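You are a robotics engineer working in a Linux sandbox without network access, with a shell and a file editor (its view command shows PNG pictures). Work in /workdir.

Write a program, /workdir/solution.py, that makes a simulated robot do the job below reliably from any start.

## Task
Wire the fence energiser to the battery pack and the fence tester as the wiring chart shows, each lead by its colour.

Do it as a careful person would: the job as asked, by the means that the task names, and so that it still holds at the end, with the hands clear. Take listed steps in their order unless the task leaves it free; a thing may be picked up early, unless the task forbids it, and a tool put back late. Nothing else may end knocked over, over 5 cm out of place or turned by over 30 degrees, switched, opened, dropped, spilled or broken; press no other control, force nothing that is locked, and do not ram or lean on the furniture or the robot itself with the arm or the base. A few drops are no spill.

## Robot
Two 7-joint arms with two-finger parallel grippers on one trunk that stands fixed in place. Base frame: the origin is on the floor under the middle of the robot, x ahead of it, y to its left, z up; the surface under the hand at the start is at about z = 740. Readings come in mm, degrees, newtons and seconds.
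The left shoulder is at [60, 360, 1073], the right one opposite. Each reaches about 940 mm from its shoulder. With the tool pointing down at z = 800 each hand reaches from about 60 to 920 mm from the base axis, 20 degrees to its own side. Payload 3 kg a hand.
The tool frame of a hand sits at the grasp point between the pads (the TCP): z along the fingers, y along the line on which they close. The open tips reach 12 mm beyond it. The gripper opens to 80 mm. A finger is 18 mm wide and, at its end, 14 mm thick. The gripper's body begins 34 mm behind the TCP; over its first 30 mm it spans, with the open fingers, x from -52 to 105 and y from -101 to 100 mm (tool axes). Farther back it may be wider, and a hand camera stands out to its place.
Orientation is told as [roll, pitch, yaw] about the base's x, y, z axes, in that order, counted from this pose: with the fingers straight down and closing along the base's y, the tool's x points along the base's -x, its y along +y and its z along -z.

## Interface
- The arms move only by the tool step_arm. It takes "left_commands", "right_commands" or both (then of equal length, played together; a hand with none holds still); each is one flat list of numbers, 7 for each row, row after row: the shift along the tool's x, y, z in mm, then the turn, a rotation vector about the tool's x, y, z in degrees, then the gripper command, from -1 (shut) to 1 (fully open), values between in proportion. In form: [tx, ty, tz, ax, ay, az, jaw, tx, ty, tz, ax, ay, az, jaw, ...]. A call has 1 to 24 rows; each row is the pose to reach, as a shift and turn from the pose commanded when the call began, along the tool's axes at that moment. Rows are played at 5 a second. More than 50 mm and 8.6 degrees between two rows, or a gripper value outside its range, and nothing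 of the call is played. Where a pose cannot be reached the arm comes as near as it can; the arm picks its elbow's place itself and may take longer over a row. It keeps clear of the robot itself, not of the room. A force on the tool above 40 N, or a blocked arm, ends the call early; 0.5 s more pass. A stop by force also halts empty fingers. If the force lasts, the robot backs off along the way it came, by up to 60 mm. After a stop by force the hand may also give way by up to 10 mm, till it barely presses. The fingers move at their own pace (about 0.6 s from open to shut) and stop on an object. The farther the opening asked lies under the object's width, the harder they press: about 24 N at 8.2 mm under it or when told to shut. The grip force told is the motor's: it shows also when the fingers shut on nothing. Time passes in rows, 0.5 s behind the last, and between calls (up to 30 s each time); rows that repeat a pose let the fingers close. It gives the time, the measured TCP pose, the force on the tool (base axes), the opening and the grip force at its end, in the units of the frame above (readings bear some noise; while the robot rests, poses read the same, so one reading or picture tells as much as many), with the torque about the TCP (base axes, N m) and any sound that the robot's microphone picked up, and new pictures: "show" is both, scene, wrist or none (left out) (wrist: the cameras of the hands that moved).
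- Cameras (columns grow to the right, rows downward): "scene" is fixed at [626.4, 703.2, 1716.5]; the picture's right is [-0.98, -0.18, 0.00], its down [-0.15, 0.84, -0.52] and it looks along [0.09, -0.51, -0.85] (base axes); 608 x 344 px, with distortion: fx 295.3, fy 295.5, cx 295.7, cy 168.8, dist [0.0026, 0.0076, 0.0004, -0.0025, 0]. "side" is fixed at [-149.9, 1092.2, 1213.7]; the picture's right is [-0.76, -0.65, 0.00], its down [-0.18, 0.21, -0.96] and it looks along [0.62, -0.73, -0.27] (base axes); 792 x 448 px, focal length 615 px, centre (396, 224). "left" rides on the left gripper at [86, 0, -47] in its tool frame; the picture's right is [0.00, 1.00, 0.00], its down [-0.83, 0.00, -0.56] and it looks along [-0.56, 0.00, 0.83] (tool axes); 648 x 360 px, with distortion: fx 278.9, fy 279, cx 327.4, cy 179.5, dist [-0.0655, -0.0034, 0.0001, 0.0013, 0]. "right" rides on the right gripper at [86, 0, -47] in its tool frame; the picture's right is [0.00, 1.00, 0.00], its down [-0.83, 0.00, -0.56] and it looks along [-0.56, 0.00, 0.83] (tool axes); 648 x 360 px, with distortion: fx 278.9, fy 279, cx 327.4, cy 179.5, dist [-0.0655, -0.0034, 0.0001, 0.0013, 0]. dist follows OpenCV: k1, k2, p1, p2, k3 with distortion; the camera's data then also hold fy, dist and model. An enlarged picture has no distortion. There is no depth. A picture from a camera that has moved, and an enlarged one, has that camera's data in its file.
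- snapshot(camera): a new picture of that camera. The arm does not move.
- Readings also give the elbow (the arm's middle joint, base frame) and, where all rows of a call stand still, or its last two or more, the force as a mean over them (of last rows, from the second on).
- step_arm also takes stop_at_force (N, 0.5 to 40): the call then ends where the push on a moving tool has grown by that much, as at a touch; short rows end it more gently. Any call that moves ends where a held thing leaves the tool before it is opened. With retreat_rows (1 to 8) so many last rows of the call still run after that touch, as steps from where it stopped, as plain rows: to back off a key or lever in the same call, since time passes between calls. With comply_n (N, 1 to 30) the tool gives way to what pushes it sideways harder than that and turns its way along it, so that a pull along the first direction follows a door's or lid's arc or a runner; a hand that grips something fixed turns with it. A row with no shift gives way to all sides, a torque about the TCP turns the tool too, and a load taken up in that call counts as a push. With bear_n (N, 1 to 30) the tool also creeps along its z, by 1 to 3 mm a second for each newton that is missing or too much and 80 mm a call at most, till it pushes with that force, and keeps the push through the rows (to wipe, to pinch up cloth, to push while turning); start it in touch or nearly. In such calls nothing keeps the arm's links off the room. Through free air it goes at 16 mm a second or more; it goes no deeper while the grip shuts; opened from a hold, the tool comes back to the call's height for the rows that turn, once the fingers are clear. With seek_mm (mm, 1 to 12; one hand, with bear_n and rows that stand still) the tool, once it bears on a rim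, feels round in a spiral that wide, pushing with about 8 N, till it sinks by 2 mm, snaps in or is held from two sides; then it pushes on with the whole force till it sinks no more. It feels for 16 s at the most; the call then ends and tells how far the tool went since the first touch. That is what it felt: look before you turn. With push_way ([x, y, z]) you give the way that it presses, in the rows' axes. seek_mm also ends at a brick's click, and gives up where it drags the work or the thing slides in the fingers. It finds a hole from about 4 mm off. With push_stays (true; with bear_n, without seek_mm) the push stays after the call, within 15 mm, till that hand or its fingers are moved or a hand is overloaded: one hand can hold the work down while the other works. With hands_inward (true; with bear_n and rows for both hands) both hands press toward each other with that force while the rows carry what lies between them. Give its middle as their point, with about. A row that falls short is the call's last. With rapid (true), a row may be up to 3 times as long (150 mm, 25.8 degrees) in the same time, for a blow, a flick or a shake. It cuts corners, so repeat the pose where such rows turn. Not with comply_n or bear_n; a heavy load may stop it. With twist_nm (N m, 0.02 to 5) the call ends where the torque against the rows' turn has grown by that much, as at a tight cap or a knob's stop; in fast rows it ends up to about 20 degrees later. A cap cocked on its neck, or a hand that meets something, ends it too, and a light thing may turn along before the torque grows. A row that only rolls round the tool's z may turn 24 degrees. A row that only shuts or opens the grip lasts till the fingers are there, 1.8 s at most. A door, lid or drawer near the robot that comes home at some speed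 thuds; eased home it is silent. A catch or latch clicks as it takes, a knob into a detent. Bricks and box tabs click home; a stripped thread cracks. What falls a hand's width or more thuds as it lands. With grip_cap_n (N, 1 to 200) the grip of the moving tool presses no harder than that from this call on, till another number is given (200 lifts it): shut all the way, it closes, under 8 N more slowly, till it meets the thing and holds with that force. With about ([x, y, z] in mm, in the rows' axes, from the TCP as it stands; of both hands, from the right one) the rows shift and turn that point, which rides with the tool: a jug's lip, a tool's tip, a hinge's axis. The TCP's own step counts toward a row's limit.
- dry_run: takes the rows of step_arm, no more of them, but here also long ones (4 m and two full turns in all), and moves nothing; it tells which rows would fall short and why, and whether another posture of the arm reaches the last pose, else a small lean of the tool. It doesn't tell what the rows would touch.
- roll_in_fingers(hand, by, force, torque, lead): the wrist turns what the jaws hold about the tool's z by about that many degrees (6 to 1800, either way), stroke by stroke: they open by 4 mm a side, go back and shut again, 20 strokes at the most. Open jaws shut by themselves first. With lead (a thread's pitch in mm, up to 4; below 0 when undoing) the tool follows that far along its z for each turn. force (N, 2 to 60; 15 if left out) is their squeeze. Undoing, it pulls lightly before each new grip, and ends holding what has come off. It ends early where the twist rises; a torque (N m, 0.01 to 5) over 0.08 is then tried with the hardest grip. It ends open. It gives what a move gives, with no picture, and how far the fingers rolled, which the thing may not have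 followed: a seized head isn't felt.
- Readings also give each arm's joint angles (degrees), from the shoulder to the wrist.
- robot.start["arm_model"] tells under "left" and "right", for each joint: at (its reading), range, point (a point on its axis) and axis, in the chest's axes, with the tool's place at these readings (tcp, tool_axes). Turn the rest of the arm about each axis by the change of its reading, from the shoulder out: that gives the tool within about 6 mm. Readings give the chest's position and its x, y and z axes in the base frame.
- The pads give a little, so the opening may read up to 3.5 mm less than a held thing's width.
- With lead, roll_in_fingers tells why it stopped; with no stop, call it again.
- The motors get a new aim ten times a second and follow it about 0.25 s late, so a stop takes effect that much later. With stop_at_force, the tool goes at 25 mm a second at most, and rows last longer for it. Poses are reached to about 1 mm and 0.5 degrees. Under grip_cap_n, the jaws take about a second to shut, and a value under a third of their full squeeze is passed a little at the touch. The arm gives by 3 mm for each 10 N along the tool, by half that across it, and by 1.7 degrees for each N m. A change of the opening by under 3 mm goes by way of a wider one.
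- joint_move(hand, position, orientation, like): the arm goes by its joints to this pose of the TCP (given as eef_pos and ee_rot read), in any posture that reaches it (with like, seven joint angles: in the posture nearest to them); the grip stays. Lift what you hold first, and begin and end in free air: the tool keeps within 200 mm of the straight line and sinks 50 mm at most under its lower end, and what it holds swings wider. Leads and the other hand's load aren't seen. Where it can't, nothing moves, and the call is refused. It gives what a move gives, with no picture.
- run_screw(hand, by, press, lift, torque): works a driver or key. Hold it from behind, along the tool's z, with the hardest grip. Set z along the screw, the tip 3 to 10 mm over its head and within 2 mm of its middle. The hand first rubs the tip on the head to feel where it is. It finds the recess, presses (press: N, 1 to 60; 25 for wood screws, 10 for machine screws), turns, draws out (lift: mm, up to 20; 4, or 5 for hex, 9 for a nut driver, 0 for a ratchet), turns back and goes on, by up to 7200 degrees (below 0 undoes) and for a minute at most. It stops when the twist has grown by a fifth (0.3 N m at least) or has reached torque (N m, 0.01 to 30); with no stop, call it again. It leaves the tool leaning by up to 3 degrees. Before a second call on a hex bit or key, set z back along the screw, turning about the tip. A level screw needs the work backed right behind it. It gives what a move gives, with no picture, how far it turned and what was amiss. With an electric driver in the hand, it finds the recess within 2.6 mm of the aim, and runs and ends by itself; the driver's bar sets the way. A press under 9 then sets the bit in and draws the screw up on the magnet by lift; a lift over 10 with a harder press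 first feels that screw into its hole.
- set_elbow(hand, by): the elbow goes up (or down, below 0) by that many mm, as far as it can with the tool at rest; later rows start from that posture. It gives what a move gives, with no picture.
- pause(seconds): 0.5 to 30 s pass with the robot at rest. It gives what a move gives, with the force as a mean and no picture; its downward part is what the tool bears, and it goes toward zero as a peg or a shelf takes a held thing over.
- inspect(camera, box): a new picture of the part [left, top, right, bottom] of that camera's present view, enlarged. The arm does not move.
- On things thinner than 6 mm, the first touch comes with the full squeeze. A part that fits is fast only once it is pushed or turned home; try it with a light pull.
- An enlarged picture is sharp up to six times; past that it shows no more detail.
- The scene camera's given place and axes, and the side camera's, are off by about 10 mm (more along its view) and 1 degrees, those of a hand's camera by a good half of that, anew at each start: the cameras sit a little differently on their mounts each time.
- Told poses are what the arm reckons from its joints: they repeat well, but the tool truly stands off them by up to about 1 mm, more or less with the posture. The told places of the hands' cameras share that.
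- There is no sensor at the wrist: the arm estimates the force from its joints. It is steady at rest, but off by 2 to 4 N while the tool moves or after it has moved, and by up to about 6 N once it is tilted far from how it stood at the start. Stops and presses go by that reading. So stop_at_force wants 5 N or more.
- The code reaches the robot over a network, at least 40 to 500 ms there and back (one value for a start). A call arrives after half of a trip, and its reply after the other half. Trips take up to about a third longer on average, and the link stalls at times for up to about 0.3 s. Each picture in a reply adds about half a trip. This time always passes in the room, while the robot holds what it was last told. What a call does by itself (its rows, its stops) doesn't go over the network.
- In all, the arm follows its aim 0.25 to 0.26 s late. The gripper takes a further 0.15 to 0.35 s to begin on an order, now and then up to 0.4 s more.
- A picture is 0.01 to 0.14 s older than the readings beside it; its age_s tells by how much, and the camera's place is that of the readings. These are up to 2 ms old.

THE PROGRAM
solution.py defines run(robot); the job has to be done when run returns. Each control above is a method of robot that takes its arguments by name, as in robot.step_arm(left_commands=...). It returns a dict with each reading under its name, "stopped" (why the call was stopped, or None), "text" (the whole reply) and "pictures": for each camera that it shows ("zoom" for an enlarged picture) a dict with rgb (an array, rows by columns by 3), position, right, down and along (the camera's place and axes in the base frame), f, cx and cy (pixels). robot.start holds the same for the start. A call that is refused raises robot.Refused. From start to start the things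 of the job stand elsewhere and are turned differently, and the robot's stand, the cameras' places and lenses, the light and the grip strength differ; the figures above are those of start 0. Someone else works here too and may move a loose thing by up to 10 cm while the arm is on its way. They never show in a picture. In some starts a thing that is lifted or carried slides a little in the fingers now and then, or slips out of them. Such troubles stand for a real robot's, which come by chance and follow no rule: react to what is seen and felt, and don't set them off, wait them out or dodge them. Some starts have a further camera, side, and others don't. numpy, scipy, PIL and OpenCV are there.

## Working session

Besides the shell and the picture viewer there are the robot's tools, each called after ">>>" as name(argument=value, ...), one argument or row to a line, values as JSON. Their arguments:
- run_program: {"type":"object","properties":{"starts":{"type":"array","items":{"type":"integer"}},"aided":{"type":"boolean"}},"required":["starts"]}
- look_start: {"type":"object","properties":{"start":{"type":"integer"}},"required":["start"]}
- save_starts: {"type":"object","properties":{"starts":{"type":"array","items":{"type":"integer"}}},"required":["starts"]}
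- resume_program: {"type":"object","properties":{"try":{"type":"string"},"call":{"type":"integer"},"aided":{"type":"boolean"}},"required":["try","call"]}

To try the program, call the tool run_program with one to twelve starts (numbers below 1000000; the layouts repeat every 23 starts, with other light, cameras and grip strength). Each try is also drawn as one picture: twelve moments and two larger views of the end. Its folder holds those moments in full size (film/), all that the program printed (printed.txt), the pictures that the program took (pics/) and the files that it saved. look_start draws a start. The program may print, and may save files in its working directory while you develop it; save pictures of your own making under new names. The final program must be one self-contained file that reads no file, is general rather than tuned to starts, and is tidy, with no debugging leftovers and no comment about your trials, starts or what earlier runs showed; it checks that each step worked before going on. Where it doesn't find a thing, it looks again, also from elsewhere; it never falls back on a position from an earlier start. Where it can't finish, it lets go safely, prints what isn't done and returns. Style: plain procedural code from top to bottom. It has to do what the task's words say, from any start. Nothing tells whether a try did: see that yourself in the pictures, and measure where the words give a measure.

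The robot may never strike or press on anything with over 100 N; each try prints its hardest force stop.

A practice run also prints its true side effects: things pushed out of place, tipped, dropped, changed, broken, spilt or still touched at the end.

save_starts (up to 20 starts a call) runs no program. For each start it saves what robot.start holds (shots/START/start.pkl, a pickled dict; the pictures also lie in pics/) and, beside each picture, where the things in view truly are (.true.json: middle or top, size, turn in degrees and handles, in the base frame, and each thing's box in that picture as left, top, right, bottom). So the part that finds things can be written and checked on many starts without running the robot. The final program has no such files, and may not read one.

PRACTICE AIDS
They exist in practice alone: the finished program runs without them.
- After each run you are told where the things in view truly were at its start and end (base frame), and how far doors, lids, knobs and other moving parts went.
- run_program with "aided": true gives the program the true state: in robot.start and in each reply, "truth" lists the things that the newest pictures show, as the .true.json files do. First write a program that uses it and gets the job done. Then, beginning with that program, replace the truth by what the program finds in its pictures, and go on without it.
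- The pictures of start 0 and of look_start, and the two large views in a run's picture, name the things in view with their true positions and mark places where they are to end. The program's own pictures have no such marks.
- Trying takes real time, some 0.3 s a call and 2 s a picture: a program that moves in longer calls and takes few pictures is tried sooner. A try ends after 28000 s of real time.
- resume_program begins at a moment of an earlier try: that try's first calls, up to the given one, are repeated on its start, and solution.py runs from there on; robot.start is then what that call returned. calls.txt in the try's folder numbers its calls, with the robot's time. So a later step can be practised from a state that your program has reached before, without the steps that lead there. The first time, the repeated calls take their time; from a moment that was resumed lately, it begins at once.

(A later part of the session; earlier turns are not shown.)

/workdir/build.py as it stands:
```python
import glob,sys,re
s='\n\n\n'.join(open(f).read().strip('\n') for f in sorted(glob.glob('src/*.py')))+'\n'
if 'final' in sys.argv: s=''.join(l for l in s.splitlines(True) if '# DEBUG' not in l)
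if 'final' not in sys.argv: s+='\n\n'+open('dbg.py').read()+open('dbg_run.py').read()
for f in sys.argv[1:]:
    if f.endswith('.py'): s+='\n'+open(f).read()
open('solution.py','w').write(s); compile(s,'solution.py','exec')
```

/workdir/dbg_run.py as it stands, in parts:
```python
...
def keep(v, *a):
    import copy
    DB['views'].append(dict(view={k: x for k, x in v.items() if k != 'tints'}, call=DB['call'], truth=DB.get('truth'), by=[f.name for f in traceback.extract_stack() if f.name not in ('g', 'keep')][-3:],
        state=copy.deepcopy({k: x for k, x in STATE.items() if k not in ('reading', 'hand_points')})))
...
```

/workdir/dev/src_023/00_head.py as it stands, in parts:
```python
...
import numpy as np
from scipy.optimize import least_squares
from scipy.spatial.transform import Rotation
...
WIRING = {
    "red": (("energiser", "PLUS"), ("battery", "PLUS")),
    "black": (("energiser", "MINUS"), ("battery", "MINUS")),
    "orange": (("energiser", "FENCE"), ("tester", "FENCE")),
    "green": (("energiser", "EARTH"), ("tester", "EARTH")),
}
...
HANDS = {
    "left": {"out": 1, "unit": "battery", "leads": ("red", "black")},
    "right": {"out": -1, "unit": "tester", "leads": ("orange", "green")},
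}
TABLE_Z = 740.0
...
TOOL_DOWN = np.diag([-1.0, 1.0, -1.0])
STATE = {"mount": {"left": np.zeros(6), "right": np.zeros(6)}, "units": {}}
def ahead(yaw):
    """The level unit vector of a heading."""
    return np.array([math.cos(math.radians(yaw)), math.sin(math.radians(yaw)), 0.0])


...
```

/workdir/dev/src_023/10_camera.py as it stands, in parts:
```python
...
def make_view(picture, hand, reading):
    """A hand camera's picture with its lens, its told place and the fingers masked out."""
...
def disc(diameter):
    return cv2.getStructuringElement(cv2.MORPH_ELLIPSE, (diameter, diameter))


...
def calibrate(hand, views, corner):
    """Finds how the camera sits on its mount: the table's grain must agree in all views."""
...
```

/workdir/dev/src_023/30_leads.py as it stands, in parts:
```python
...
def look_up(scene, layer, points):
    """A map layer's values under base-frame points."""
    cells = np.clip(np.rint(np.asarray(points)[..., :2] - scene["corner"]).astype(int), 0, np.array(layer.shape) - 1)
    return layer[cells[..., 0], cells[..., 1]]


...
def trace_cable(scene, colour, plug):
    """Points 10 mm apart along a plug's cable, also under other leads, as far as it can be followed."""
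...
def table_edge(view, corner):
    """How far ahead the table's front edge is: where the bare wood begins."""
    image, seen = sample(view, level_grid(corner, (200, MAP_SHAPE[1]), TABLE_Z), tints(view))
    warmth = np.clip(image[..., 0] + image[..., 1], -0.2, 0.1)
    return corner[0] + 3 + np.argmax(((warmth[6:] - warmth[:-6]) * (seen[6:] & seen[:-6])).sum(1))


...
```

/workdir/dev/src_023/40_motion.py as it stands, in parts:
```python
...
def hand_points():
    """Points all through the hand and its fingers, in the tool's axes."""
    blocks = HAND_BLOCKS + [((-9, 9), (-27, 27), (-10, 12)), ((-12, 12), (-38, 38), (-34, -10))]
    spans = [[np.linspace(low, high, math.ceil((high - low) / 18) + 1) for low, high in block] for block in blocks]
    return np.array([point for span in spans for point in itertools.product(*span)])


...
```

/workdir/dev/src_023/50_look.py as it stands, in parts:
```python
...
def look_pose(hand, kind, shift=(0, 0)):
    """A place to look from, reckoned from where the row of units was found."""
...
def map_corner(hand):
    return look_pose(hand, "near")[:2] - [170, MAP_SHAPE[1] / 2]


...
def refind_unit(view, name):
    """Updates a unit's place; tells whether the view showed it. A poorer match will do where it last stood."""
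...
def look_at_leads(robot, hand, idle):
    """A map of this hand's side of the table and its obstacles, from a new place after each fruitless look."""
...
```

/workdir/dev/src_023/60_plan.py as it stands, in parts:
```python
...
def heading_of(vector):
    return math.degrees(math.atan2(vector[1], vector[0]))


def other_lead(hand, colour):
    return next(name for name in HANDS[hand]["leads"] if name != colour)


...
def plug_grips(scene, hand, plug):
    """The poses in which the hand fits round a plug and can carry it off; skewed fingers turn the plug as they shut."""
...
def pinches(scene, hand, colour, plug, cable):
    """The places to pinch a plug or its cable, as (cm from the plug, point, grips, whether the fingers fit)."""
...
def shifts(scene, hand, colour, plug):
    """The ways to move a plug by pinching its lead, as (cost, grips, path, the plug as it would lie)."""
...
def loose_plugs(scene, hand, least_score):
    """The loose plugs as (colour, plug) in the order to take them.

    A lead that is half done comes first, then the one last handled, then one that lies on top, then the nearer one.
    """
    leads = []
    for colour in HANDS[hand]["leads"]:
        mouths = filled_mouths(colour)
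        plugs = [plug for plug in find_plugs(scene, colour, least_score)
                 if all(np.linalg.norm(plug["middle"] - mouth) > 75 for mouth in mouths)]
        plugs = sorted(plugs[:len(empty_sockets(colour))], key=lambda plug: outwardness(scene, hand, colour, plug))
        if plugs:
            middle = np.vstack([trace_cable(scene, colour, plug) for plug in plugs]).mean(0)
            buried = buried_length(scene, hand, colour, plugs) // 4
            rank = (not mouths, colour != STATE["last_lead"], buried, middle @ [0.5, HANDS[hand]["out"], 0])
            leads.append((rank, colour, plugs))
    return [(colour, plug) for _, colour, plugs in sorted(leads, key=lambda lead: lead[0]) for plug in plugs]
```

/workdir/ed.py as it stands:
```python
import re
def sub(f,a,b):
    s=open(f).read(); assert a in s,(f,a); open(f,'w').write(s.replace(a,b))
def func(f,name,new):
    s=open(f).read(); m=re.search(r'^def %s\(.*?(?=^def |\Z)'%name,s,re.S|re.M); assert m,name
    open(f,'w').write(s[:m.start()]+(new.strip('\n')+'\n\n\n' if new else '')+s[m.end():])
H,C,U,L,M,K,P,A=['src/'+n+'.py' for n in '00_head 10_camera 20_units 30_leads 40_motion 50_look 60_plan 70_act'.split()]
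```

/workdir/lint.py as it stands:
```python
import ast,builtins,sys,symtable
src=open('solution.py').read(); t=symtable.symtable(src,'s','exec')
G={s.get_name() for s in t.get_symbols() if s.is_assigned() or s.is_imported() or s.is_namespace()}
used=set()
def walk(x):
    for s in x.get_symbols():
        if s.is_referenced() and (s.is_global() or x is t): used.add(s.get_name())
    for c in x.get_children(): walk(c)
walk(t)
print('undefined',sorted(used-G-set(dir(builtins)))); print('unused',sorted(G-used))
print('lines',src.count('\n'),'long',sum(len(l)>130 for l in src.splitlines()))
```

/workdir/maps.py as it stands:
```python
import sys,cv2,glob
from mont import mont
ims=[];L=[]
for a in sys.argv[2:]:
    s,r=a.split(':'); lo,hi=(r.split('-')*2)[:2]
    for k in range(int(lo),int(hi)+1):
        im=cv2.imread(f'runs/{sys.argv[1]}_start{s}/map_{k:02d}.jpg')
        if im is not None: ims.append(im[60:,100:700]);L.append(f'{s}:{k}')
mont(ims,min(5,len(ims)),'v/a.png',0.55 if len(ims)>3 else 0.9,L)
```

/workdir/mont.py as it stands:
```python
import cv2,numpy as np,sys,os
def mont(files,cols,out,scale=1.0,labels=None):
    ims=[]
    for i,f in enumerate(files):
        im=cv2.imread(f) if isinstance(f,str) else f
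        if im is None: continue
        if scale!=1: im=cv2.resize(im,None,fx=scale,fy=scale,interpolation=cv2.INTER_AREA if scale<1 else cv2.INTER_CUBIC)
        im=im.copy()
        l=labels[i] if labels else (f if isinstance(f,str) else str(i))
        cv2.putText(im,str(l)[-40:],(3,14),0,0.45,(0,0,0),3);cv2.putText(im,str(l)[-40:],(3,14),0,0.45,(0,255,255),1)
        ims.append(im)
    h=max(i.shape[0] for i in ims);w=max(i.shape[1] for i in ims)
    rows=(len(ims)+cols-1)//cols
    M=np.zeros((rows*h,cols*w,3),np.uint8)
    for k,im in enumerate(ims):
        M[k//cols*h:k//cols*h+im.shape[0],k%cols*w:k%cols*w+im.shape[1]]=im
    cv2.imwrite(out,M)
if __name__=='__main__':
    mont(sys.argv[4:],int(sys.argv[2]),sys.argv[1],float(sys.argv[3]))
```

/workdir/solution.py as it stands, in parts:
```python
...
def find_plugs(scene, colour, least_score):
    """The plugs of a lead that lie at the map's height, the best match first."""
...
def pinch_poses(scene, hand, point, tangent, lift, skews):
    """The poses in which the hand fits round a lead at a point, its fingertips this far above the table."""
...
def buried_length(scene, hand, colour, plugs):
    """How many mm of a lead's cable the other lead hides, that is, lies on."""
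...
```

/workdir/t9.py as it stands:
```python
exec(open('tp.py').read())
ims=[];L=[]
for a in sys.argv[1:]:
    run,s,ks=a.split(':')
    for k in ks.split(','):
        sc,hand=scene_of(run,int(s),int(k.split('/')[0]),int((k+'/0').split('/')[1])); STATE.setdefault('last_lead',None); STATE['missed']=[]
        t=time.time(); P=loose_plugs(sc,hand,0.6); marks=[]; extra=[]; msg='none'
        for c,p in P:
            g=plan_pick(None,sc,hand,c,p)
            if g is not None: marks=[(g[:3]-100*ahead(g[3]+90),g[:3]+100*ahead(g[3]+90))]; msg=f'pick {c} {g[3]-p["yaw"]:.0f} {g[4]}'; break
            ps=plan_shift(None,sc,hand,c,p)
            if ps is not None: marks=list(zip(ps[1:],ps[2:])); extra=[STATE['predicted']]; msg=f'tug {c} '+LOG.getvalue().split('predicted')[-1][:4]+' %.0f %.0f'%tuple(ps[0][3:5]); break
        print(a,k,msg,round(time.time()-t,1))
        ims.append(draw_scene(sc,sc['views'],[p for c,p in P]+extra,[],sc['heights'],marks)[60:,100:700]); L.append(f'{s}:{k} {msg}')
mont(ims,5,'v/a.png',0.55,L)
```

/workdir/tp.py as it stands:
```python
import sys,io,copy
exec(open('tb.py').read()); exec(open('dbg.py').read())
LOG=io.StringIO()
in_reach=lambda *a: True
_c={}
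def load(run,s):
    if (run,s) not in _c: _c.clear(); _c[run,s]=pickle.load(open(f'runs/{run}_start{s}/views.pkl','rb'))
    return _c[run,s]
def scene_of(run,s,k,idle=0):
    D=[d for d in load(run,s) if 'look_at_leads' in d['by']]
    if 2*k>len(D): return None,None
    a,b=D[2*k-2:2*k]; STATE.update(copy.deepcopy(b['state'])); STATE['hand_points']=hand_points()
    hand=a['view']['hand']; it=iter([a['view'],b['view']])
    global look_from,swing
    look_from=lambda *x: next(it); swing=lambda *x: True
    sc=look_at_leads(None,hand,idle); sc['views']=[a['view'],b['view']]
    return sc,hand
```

View /workdir/v/a.png

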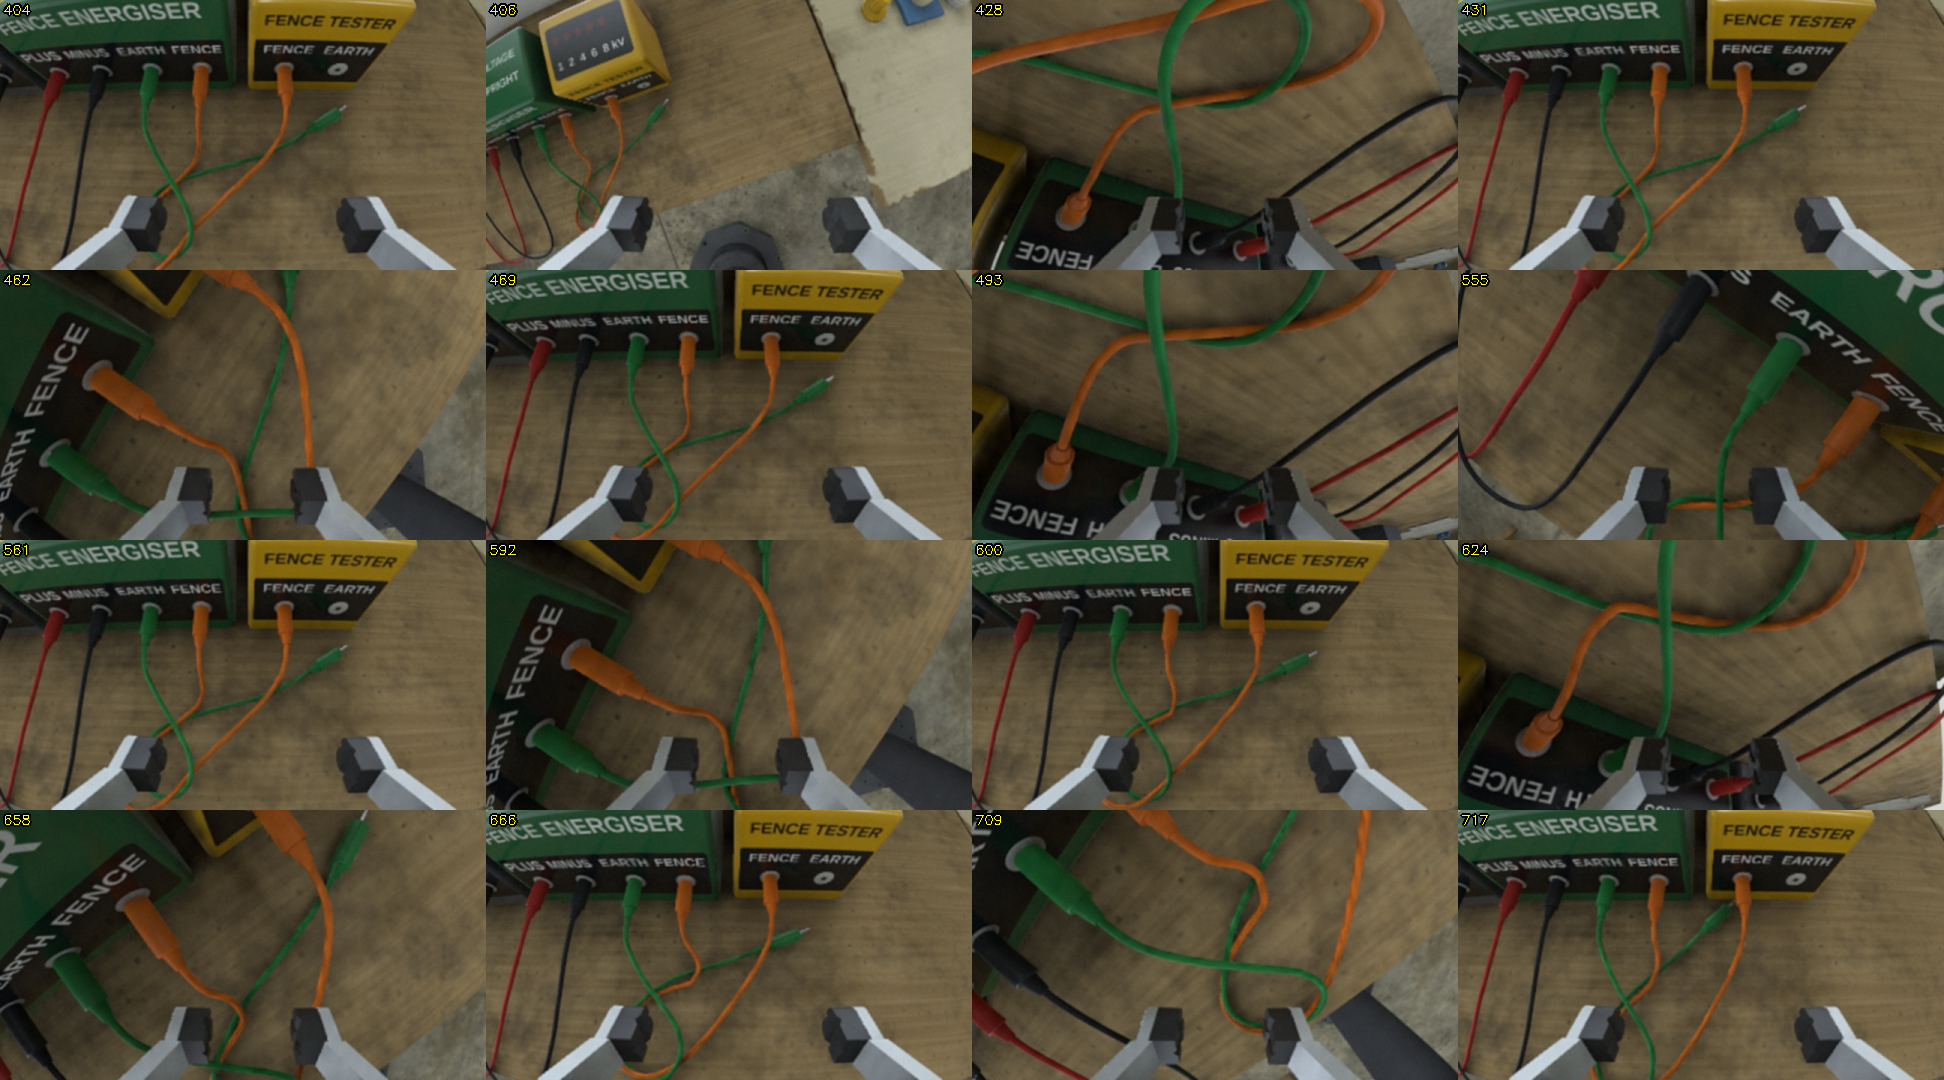

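```bash
cd /workdir && cat tb.py; cat mkres.py; cat res.py | cut -c1-200; cat dbg.py | head -30; cat > fp.py <<'EOF'
exec(open('tp.py').read())
import json,glob
CAM=np.array([[0,1,0],[-0.829,0,-0.559],[-0.559,0,0.829]]).T
def pic_view(d,k,width=80):
    f=glob.glob(f'runs/{d}/pics/{k:03d}_*.png')[0]; hand='left' if 'left' in f else 'right'
    j=json.load(open(f[:-3]+'json')); j['rgb']=cv2.imread(f)[...,::-1]
    A=np.column_stack([j['right'],j['down'],j['along']])@CAM.T
    R=Rotation.from_matrix(A)
    reading={hand+'_eef_pos':np.array(j['position'])-A@[86,0,-47],hand+'_ee_rot':Rotation.from_matrix(R.as_matrix()@TOOL_DOWN).as_euler('xyz',degrees=True),hand+'_width':width}
    return make_view(j,hand,reading)
def setup(d,cal,bench=(745,100)):
    STATE.update(hand_points=hand_points(),plugged=set(),seated=set(),silent=set(),last_lead=None,missed=[])
    STATE['bench']=np.array([*bench,TABLE_Z])
    for name,left in (("battery",180),("energiser",0),("tester",-180)): STATE['units'][name]={'middle':STATE['bench']+[0,left,0],'yaw':0.0}
    V=[pic_view(d,k) for k in cal]; hand=V[0]['hand']
    print('cal',calibrate(hand,V,map_corner(hand)),STATE['mount'][hand])
    STATE['edge']=table_edge(V[-1],map_corner(hand)); STATE['aim']={h:look_pose(h,'far') for h in HANDS}; STATE['jaw']={h:80 for h in HANDS}
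    return hand
def scene_pics(d,ks,idle=0):
    global look_from,swing
    V=[pic_view(d,k) for k in ks]; hand=V[0]['hand']
    for n in ('energiser',HANDS[hand]['unit']): refind_unit(V[0],n)
    it=iter(V[1:]); look_from=lambda *x: next(it); swing=lambda *x: True
    sc=look_at_leads(None,hand,idle); sc['views']=V[1:]
    return sc
LEFT={s for c in ('red','black') for s in WIRING[c]}
EOF
cat > t25.py <<'EOF'
exec(open('fp.py').read())
d='023_start483'; hand=setup(d,(16,18,21,24))
STATE['plugged']=LEFT|set(WIRING['orange'])|{('energiser','EARTH')}
for idle in (0,2):
    sc=scene_pics(d,(404,406,409),idle)
    P=loose_plugs(sc,hand,0.6); print(P, STATE['units']['tester'],STATE['edge'])
    c,p=P[0]
    print('grips',list(plug_grips(sc,hand,p)))
    for st,pt,g,f in pinches(sc,hand,c,p,trace_cable(sc,c,p)): print(st,pt.round(),[(round(x[3]),x[4]) for x in g],f)
    S=sorted(shifts(sc,hand,c,p),key=lambda s:s[0])
    for s in S[:6]: print(round(s[0]),s[1][0].round(),s[2][-1].round(),s[3]['middle'].round(),round(s[3]['yaw']))
EOF
python t25.py
```

```text
import glob,pickle,time,sys
exec(''.join(open(f).read()+'\n' for f in sorted(glob.glob('src/*.py'))))
np.set_printoptions(precision=2,suppress=True,linewidth=200)
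from mont import mont
CAL=pickle.load(open('cal.pkl','rb'))
def surveys():
    for f in sorted(glob.glob('runs/00[89]*/data.pkl')):
        D=pickle.load(open(f,'rb'))
        for hand in ('left','right'): STATE['mount'][hand]=CAL[f,hand]
        V={(n,h):make_view(r['pictures'][h],h,r) for n,h,r in D if h}
        T={}
        for n,h,r in D:
            for t in r['truth']: T[t['name'],round(t['centre'][0]/8),round(t['centre'][1]/8)]=t
        yield f[9:-9],D,V,list(T.values())
import pickle,sys,numpy as np
run,s,k=sys.argv[1],int(sys.argv[2]),int(sys.argv[3])
D=[d for d in pickle.load(open(f'runs/{run}_start{s}/views.pkl','rb')) if 'look_at_leads' in d['by']]
d=D[2*k-2]; st={x:d['state'][x] for x in ('mount','units','bench','edge','plugged','seated','last_lead')}
np.set_printoptions(precision=6)
open('res.py','w').write(f'''
from numpy import array
def get_bearings(robot):
    STATE.update({st!r})
    for h in list(HANDS):
        if h!={d['view']['hand']!r}: del HANDS[h]
    return True
''')
print('resume at call',d['call']-2)

from numpy import array
def get_bearings(robot):
    STATE.update({'mount': {'left': array([-7.042113,  3.619611, -5.899814, -0.308585,  0.687242, -0.389505]), 'right': array([ 2.651122,  7.155855, -0.783307, -0.642677, -0.161347,  0.224   ])}, 'uni
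    for h in list(HANDS):
        if h!='left': del HANDS[h]
    return True
def draw_scene(scene, views, plugs=(), traces=(), heights=None, marks=()):
    grid=level_grid(scene['corner'],scene['seen'].shape,scene['height'])
    im=np.zeros(grid.shape,np.float32); near=np.full(grid.shape[:2],np.inf)
    for v in views:
        a,ok=sample(v,grid); d=np.where(ok,np.linalg.norm(grid-v['position'],axis=2),np.inf)
        im[d<near]=a[d<near]; near=np.minimum(near,d)
    im=np.ascontiguousarray(im[...,::-1]).astype(np.uint8)
    px=lambda p: tuple(int(round(v)) for v in (np.asarray(p)[:2]-scene['corner'])[::-1])
    if heights is not None:
        im[cv2.morphologyEx(np.float32(heights),cv2.MORPH_GRADIENT,disc(3))>0]=(255,0,255)
    for t in traces:
        for p in t: cv2.circle(im,px(p),2,(255,255,0),-1)
    for p in plugs:
        cv2.arrowedLine(im,px(p['middle']),px(p['middle']+45*ahead(p['yaw'])),(255,255,255),2)
    for a,b in marks: cv2.arrowedLine(im,px(a),px(b),(0,255,255),2)
    return np.ascontiguousarray(im[::-1,::-1])
cal True [-2.18  5.62  3.9   0.07 -0.36 -0.19]
[('green', {'middle': array([705.91, -99.16, 745.5 ]), 'yaw': -58.0, 'score': np.float32(0.83537734)})] {'middle': array([744.2 , -78.61, 740.  ]), 'yaw': np.float64(0.0), 'score': np.float32(0.8773484)} 556.0
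grips []
0 [706. -99. 746.] [] True
1 [686. -68. 746.] [] True
3 [676. -50. 746.] [] False
5 [668. -32. 746.] [] False
7 [662. -13. 746.] [] False
9 [657.   6. 746.] [(-43, np.float64(30.0))] False
11 [651.  25. 746.] [(-42, np.float64(15.0)), (-42, np.float64(43.0))] False
13 [645.  44. 746.] [(-33, np.float64(15.0)), (-33, np.float64(30.0)), (-33, np.float64(43.0))] False
15 [636.  62. 746.] [(-47, np.float64(15.0)), (-47, np.float64(30.0)), (-47, np.float64(43.0)), (-32, np.float64(0.0)), (-32, np.float64(15.0)), (-32, np.float64(30.0)), (-32, np.float64(43.0))] False
17 [621.  75. 746.] [(-21, np.float64(0.0)), (-21, np.float64(15.0)), (-21, np.float64(30.0)), (-21, np.float64(43.0)), (-6, np.float64(0.0)), (-6, np.float64(15.0)), (-6, np.float64(30.0)), (-6, np.float64(43.0)), (-36, np.float64(0.0)), (-36, np.float64(15.0)), (-36, np.float64(30.0)), (-36, np.float64(43.0)), (9, np.float64(0.0)), (9, np.float64(15.0)), (9, np.float64(30.0)), (9, np.float64(43.0)), (-51, np.float64(15.0)), (-51, np.float64(30.0)), (-51, np.float64(43.0))] False
385 [657.   6. 755. -43.  30.   0.] [-81. -60.  58.] [688. -85. 746.] -9
401 [651.  25. 754. -42.  15.   0.] [-93. -60.  58.] [685. -83. 746.] -13
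411 [657.   6. 755. -43.  30.   0.] [ -45. -100.   58.] [ 727. -108.  746.] 0
421 [651.  25. 754. -42.  15.   0.] [ -57. -100.   58.] [ 725. -112.  746.] -8
421 [657.   6. 755. -43.  30.   0.] [ -45. -120.   58.] [ 728. -110.  746.] 9
422 [651.  25. 754. -42.  15.   0.] [ -57. -120.   58.] [ 728. -115.  746.] -1
[('green', {'middle': array([705.91, -99.16, 745.5 ]), 'yaw': -58.0, 'score': np.float32(0.83537734)})] {'middle': array([744.2 , -78.61, 740.  ]), 'yaw': np.float64(0.0), 'score': np.float32(0.8773423)} 556.0
grips []
0 [706. -99. 746.] [] True
1 [686. -68. 746.] [] True
3 [676. -50. 746.] [] False
5 [668. -32. 746.] [] False
7 [662. -13. 746.] [] False
9 [657.   6. 746.] [(-43, np.float64(30.0))] False
11 [651.  25. 746.] [(-57, np.float64(30.0)), (-42, np.float64(15.0)), (-42, np.float64(43.0))] False
13 [645.  44. 746.] [(-33, np.float64(15.0)), (-33, np.float64(30.0)), (-33, np.float64(43.0))] False
15 [636.  62. 746.] [(-47, np.float64(15.0)), (-47, np.float64(30.0)), (-47, np.float64(43.0)), (-77, np.float64(15.0)), (-32, np.float64(0.0)), (-32, np.float64(15.0)), (-32, np.float64(30.0)), (-32, np.float64(43.0))] False
17 [621.  75. 746.] [(-21, np.float64(0.0)), (-21, np.float64(15.0)), (-21, np.float64(30.0)), (-21, np.float64(43.0)), (-6, np.float64(0.0)), (-6, np.float64(15.0)), (-6, np.float64(30.0)), (-6, np.float64(43.0)), (-36, np.float64(0.0)), (-36, np.float64(15.0)), (-36, np.float64(30.0)), (-36, np.float64(43.0)), (9, np.float64(0.0)), (9, np.float64(15.0)), (9, np.float64(30.0)), (9, np.float64(43.0)), (-51, np.float64(15.0)), (-51, np.float64(30.0)), (-51, np.float64(43.0))] False
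385 [657.   6. 755. -43.  30.   0.] [-81. -60.  58.] [688. -85. 746.] -9
401 [651.  25. 755. -57.  30.   0.] [-93. -60.  58.] [685. -83. 746.] -13
411 [657.   6. 755. -43.  30.   0.] [ -45. -100.   58.] [ 727. -108.  746.] 0
421 [651.  25. 755. -57.  30.   0.] [ -57. -100.   58.] [ 725. -112.  746.] -8
421 [657.   6. 755. -43.  30.   0.] [ -45. -120.   58.] [ 728. -110.  746.] 9
422 [651.  25. 755. -57.  30.   0.] [ -57. -120.   58.] [ 728. -115.  746.] -1
```

```bash
cd /workdir; cmp solution.py dev/final_023.py && echo final-in-place; cat > t26.py <<'EOF'
exec(open('fp.py').read())
d='023_start483'; hand=setup(d,(16,18,21,24))
STATE['plugged']=LEFT|set(WIRING['orange'])|{('energiser','EARTH')}
for ks in ((404,406,409),(666,668,672),(717,719,722)):
  for idle in (0,1,2):
    sc=scene_pics(d,ks,idle)
    P=loose_plugs(sc,hand,0.6)
    if P:
        c,p=P[0]
        print(ks,idle,p['middle'].round(),p['yaw'],[(round(g[3]),int(g[4])) for g in pinch_poses(sc,hand,p['middle'],p['yaw'],4.0,(30,45,52,60,68))])
STATE['plugged']=set(LEFT)
for ks in ((170,172,175),(190,192,196),(209,211,214)):
    sc=scene_pics(d,ks,0)
    print(ks,{c:buried_length(sc,hand,c,find_plugs(sc,c,0.6)[:2]) for c in ('orange','green')})
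EOF
python t26.py; for r in 021_start345 021_start368 020_start322 017_start276; do echo == $r; grep -E "buried (gr|or)|MAP.*right|TUG (gr|or)|PICK (gr|or)" runs/$r/log.txt | cut -c1-190 | head -12; done
```

```text
final-in-place
cal True [-2.18  5.62  3.9   0.07 -0.36 -0.19]
(404, 406, 409) 0 [706. -99. 746.] -58.0 []
(404, 406, 409) 1 [706. -99. 746.] -58.0 []
(404, 406, 409) 2 [706. -99. 746.] -58.0 []
(666, 668, 672) 0 [694. -69. 746.] -68.0 []
(666, 668, 672) 1 [694. -69. 746.] -68.0 []
(666, 668, 672) 2 [694. -69. 746.] -68.0 []
(170, 172, 175) {'orange': np.int64(5), 'green': np.int64(3)}
(190, 192, 196) {'orange': np.int64(5), 'green': 0.0}
(209, 211, 214) {'orange': np.int64(5), 'green': np.int64(32)}
== 021_start345
 360.2   buried orange 5.0
 360.2   buried green 2.0
 360.2 MAP 6 right green [ 862.3 -186.1] 10 0.85 | green [ 873. -253.] 10 0.86 | orange [ 757.4 -212.5] 16 0.81 | orange [ 776.3 -277.4] 16 0.81
 360.2 TUG green [ 683.9 -260.1  752.3  -47.3    0. ] -> [505.1 -80.1 768.3 -47.3   0. ]
 410.4   buried orange 9.0
 410.4 MAP 7 right green [ 662.4 -124.8] -37 0.87 | green [ 660.9 -196.9] -35 0.84 | orange [ 702.  -159.4] 19 0.83 | orange [ 776.2 -277.7] 15 0.84
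 410.4 PICK green [ 656.8 -120.6  755.9  -37.    35. ] skew 0.0
 466.5   buried orange 9.0
 466.5 MAP 8 right green [ 661.4 -197. ] -36 0.81 | orange [ 702.9 -159.2] 19 0.85 | orange [ 777.6 -277. ] 16 0.85
 466.5 TUG green [ 586.9 -108.6  755.2  -58.3   43. ] -> [ 649.1 -128.6  771.2  -58.3   43. ]
 505.6   buried orange 3.0
 505.6 MAP 9 right green [ 691.8 -235.5] -72 0.85 | orange [ 704.1 -158.5] 30 0.79 | orange [ 777.6 -277.2] 14 0.85
== 021_start368
 385.1   buried orange 5.0
 385.1   buried green 2.0
 385.1 MAP 6 right green [ 864.2 -186. ] 10 0.86 | green [ 875.1 -253.5] 8 0.86 | orange [ 760.9 -212.8] 14 0.83 | orange [ 777.6 -277.7] 16 0.81
 385.1 TUG green [ 684.4 -259.4  752.3  -48.6    0. ] -> [505.3 -79.4 768.3 -48.6   0. ]
 437.3   buried orange 6.0
 437.3 MAP 7 right green [ 665.  -124.8] -37 0.86 | green [ 660.3 -198.8] -39 0.81 | orange [ 700.9 -156.1] 20 0.86 | orange [ 778.7 -278. ] 13 0.83
 437.3 PICK green [ 659.4 -120.6  755.9  -37.    35. ] skew 0.0
 496.9   buried orange 5.0
 496.9 MAP 8 right green [ 657.9 -201.1] -51 0.81 | orange [ 700.4 -155.5] 21 0.86 | orange [ 777.5 -277.8] 13 0.84
 496.9 PICK green [ 653.5 -195.7  755.9  -51.    35. ] skew 0.0
 556.8 MAP 9 right orange [ 701.9 -154.1] 31 0.84 | orange [ 778.3 -277.3] 13 0.85
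 556.8 PICK orange [ 695.9 -157.7  755.9   19.    43. ] skew -12.0
== 020_start322
 335.7   buried orange 4.0
 335.7   buried green 4.0
 335.7 MAP 6 right orange [ 757.6 -211.1] 14 0.81 | orange [ 776.  -275.9] 16 0.81 | green [ 862.4 -184.1] 10 0.86 | green [ 873.2 -251.1] 10 0.87
 335.7 TUG orange [ 596.1 -314.6  754.2  -34.6   15. ] -> [ 611.4 -494.6  770.2  -34.6   15. ]
 380.0   buried orange 4.0
 380.0   buried green 2.0
 380.0 MAP 7 right orange [ 700.3 -297.1] 62 0.74 | orange [ 727.1 -369.9] 64 0.79 | green [ 844.3 -191.6] 30 0.84 | green [ 867.8 -253.8] 27 0.85
 380.0 TUG orange [ 596.6 -476.7  752.3  -58.8    0. ] -> [ 557.4 -536.7  768.3  -58.8    0. ]
 420.0   buried orange 1.0
 420.0   buried green 3.0
 420.0 MAP 8 right orange [ 672.  -367.2] 52 0.68 | orange [ 714.8 -440.1] 46 0.78 | green [ 795.3 -227.8] 43 0.86 | green [ 827. -284.] 39 0.86
 420.0 TUG orange [ 571.8 -546.7  752.3  -24.2    0. ] -> [ 521.4 -466.7  768.3  -24.2    0. ]
== 017_start276
 331.6   buried orange 5.0
 331.6   buried green 6.0
 331.6 MAP 6 right orange [ 757.8 -211.3] 14 0.80 | orange [ 777.5 -275.9] 16 0.80 | green [ 862.6 -184.2] 10 0.87 | green [ 873.8 -251.8] 8 0.86
 331.6 TUG orange [ 595.9 -315.   754.6  -34.8   15. ] -> [ 612.3 -495.   770.6  -34.8   15. ]
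 375.6   buried orange 5.0
 375.6 MAP 7 right orange [ 701.6 -296.7] 63 0.78 | orange [ 726.7 -365.9] 66 0.83 | green [ 847.8 -190.5] 29 0.87 | green [ 869.7 -253.5] 27 0.87
 375.6 TUG orange [ 597.2 -475.9  752.7  -59.6    0. ] -> [ 486.3 -475.9  768.7  -59.6    0. ]
 418.5   buried orange 1.0
 418.5   buried green 3.0
 418.5 MAP 8 right orange [ 640.5 -351.9] 31 0.66 | orange [ 672.  -427.5] 27 0.76 | green [ 783.9 -232.3] 34 0.86 | green [ 805.4 -294. ] 30 0.86
 418.5 TUG orange [ 608.6 -370.5  755.6   27.4   43. ] -> [ 648.3 -530.5  771.6   27.4   43. ]
 462.8   buried orange 18.0
```

```bash
cd /workdir && python maps.py 021 345:6-13 368:6-11 && cp v/a.png v/b.png && python - <<'EOF'
import cv2,numpy as np
a=cv2.imread('/workdir/runs/023_start483/pics/175_right.png')[90:340,240:480]
b=cv2.imread('/workdir/runs/023_start483/pics/172_right.png')[0:200,200:440]
cv2.imwrite('/workdir/v/a.png',np.hstack([cv2.resize(a,(720,750),interpolation=cv2.INTER_CUBIC),cv2.resize(b,(900,750),interpolation=cv2.INTER_CUBIC)]))
EOF
```

```text
(no output)
```

View /workdir/v/a.png

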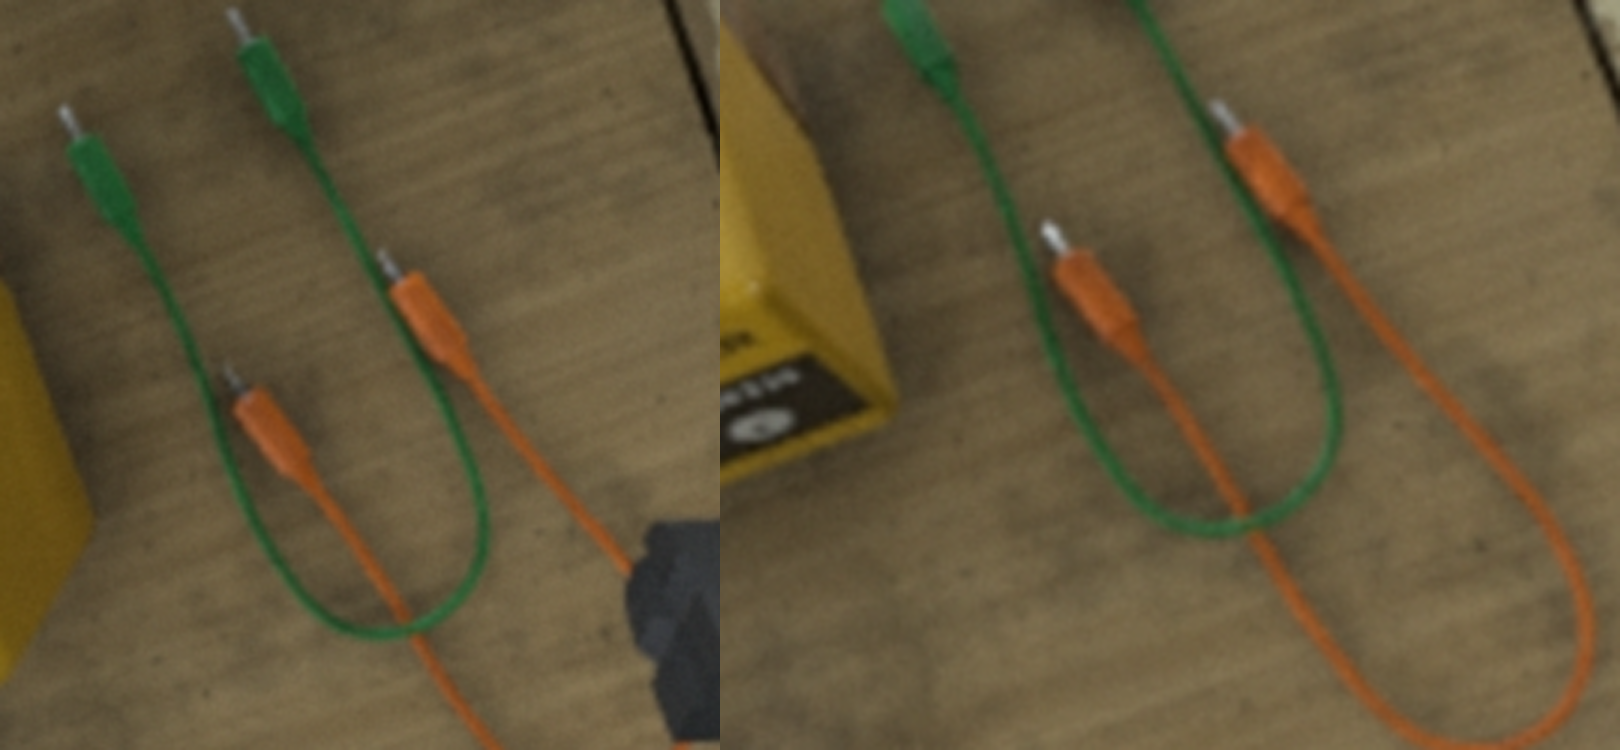

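```bash
cd /workdir && cat > t27.py <<'EOF'
exec(open('tp.py').read())
import os,re,collections
out=collections.defaultdict(list); keep=[]
for f in sorted(glob.glob('runs/0*/views.pkl')):
    run,s=re.match(r'runs/(\d+)_start(\d+)/',f).groups() if re.match(r'runs/(\d+)_start(\d+)/',f) else (None,None)
    if run not in ('014','015','017','019','020','021'): continue
    s=int(s); D=[d for d in load(run,s) if 'look_at_leads' in d['by']]
    for hand in HANDS:
        k=next(i for i,d in enumerate(D) if d['view']['hand']==hand)//2+1
        sc,_=scene_of(run,s,k)
        P={c:find_plugs(sc,c,0.6)[:2] for c in HANDS[hand]['leads']}
        keep.append((s,hand,{'corner':sc['corner'],'on_table':sc['on_table'],'leads':{c:np.uint8(sc['leads'][c]*255) for c in sc['leads']}},P))
pickle.dump(keep,open('dev/first.pkl','wb')); print(len(keep))
EOF
python t27.py
cat > t28.py <<'EOF'
exec(open('tp.py').read())
import collections
old=buried_length
def buried_length(scene, hand, colour, plugs):
    own, other = scene["leads"][colour], scene["leads"][other_lead(hand, colour)]
    hidden = (cv2.dilate(other, disc(9)) > 0.6) & (cv2.dilate(own, disc(3)) < 0.3) & scene["on_table"]
    lengths = [0]
    for plug in plugs:
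        cable = np.vstack([plug["middle"] + 15 * ahead(plug["yaw"]), trace_cable(scene, colour, plug)])
        points = np.linspace(cable[:-1], cable[1:], 10, endpoint=False, axis=1).reshape(-1, 3)
        aside = np.array([4 * ahead(heading_of(link) + 90) for link in np.gradient(points, axis=0)])
        left, right = (np.convolve(look_up(scene, other, points + side) > 0.6, np.ones(31))[15:-15] > 0 for side in (aside, -aside))
        lengths.append(np.sum(look_up(scene, hidden, points) & left & right))
    return max(lengths)
out=collections.defaultdict(list)
for s,hand,sc,P in pickle.load(open('dev/first.pkl','rb')):
    sc['leads']={c:np.float32(m/255) for c,m in sc['leads'].items()}
    out[s%23,hand].append([[int(f(sc,hand,c,P[c])) for c in HANDS[hand]['leads']] for f in (old,buried_length)])
for k in sorted(out):
    if np.any(out[k]): print(k,'old',' '.join('%d/%d'%tuple(a) for a,b in out[k]),'  NEW',' '.join('%d/%d'%tuple(b) for a,b in out[k]))
EOF
python t28.py
```

```text
124
(0, 'right') old 4/5 5/6 4/4 5/2 5/2   NEW 4/0 5/0 4/0 5/0 5/0
(2, 'right') old 9/0 9/0   NEW 9/0 9/0
(4, 'left') old 12/0 11/0 11/2 11/2 10/0   NEW 12/0 11/0 11/2 11/2 10/0
(4, 'right') old 38/0 7/0 36/0 37/0 37/0   NEW 7/0 7/0 7/0 8/0 8/0
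(5, 'right') old 16/0 16/1   NEW 9/0 7/1
(6, 'left') old 3/0 3/0   NEW 3/0 3/0
(7, 'left') old 0/0 2/0 2/0 2/0 1/1   NEW 0/0 2/0 2/0 2/0 1/1
(8, 'left') old 0/0 0/9 0/0   NEW 0/0 0/0 0/0
(9, 'left') old 0/6 0/8   NEW 0/6 0/8
(10, 'left') old 0/0 0/2   NEW 0/0 0/2
(12, 'left') old 5/0 0/11 5/0 5/7   NEW 5/0 0/0 5/0 5/0
(13, 'right') old 5/2 5/0 7/0   NEW 5/0 4/0 7/0
(14, 'left') old 2/0 1/0 1/0 1/0   NEW 2/0 1/0 1/0 1/0
(16, 'right') old 5/0 6/19   NEW 5/0 6/0
(17, 'right') old 13/0 13/0 8/3 13/0 14/3 15/0   NEW 13/0 13/0 8/0 13/0 14/0 15/0
```

```bash
cd /workdir && for t in 0.5 0.7; do echo "-- $t"; sed "s/disc(3)) < 0.3) & scene/disc(3)) < $t) \& scene/" t28.py > t29.py; python t29.py | sed 's/old.*NEW//'; done
```

```text
-- 0.5
(0, 'right')  5/0 5/2 6/0 6/0 6/0
(2, 'right')  10/2 10/0
(4, 'left')  15/0 19/0 14/5 14/4 15/3
(4, 'right')  8/0 8/0 8/0 8/0 8/0
(5, 'right')  10/0 7/5
(6, 'left')  3/0 3/0
(7, 'left')  2/0 3/0 3/0 4/0 3/4
(8, 'left')  0/0 0/0 0/0
(8, 'right')  0/6 0/1 0/9
(9, 'left')  0/8 0/8
(10, 'left')  0/0 0/2
(12, 'left')  7/0 0/8 6/0 7/0
(13, 'right')  7/0 4/3 8/0
(14, 'left')  3/0 3/0 2/0 2/0
(16, 'right')  5/0 7/0
(17, 'right')  15/2 15/0 9/0 14/1 16/1 15/0
-- 0.7
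(0, 'right')  5/0 6/3 6/2 6/0 6/0
(2, 'right')  12/6 11/0
(4, 'left')  19/0 24/0 21/18 20/7 18/9
(4, 'right')  9/1 9/0 9/0 9/0 9/0
(5, 'right')  11/7 8/17
(6, 'left')  5/0 4/2
(7, 'left')  4/2 4/3 5/2 4/2 5/6
(8, 'left')  0/0 0/0 0/0
(8, 'right')  0/13 0/9 0/19
(9, 'left')  0/9 0/10
(10, 'left')  0/0 0/2
(12, 'left')  8/5 0/16 7/0 7/4
(13, 'right')  7/0 5/5 8/0
(14, 'left')  3/0 3/1 3/0 3/0
(16, 'right')  6/0 7/0
(17, 'right')  17/7 15/3 9/6 15/3 18/9 16/0
```

```bash
cd /workdir && cat > e14.py <<'EOF'
from ed import *
func(P,'buried_length','''
def buried_length(scene, hand, colour, plug):
    """How many mm of a plug's cable the other lead hides where it crosses from side to side, that is, lies on top."""
    own, other = scene["leads"][colour], scene["leads"][other_lead(hand, colour)]
    cable = np.vstack([plug["middle"] + 15 * ahead(plug["yaw"]), trace_cable(scene, colour, plug)])
    points = np.linspace(cable[:-1], cable[1:], 10, endpoint=False, axis=1).reshape(-1, 3)
    hidden = (cv2.dilate(other, disc(9)) > 0.6) & (cv2.dilate(own, disc(3)) < 0.3) & scene["on_table"]
    buried = look_up(scene, hidden, points)
    for side in (-90, 90):
        beside = points + [4 * ahead(heading_of(link) + side) for link in np.gradient(points, axis=0)]
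        buried &= maximum_filter1d(look_up(scene, other, beside), 31) > 0.6
    return buried.sum()
''')
sub(P,"buried = buried_length(scene, hand, colour, plugs) // 4","buried = max(buried_length(scene, hand, colour, plug) for plug in plugs)")
sub(H,"from scipy.optimize","from scipy.ndimage import maximum_filter1d\nfrom scipy.optimize")
EOF
python e14.py && cat > t30.py <<'EOF'
exec(open('tp.py').read())
import collections
out=collections.defaultdict(list)
for s,hand,sc,P in pickle.load(open('dev/first.pkl','rb')):
    sc['leads']={c:np.float32(m/255) for c,m in sc['leads'].items()}
    out[s%23,hand].append([int(max([buried_length(sc,hand,c,p) for p in P[c]]+[0])) for c in HANDS[hand]['leads']])
print('; '.join(f'{k[0]}{k[1][0]} '+' '.join('%d/%d'%tuple(a) for a in out[k]) for k in sorted(out) if np.any(out[k])))
EOF
python t30.py; python build.py final && python lint.py && python build.py && python t9.py 020:322:6 017:276:6 021:345:6 021:352:1 017:283:1 021:359:1 017:290:1 019:305:1 021:357:1 019:309:1
```

```text
0r 4/0 5/0 4/0 5/0 5/0; 2r 9/0 9/0; 4l 12/0 11/0 11/2 11/2 10/0; 4r 7/0 7/0 7/0 8/0 8/0; 5r 9/0 7/1; 6l 3/0 3/0; 7l 0/0 2/0 2/0 2/0 1/1; 9l 0/6 0/8; 10l 0/0 0/2; 12l 5/0 0/0 5/0 5/0; 13r 5/0 4/0 7/0; 14l 2/0 1/0 1/0 1/0; 16r 5/0 6/0; 17r 13/0 13/0 8/0 13/0 14/0 15/0
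undefined []
unused ['run']
lines 1188 long 0
020:322:6 6 tug green  78  -49 0 2.3
017:276:6 6 tug green  78  -47 0 2.2
021:345:6 6 tug green  77  -47 0 2.3
021:352:1 1 pick red 0 35.0 0.3
017:283:1 1 tug black  89  23 0 2.5
021:359:1 1 tug black  53  76 0 2.3
017:290:1 1 tug black  57  73 0 2.2
019:305:1 1 tug black  36  86 0 2.2
021:357:1 1 tug black  110 115 0 1.8
019:309:1 1 tug red  103 -2 43 1.8
```

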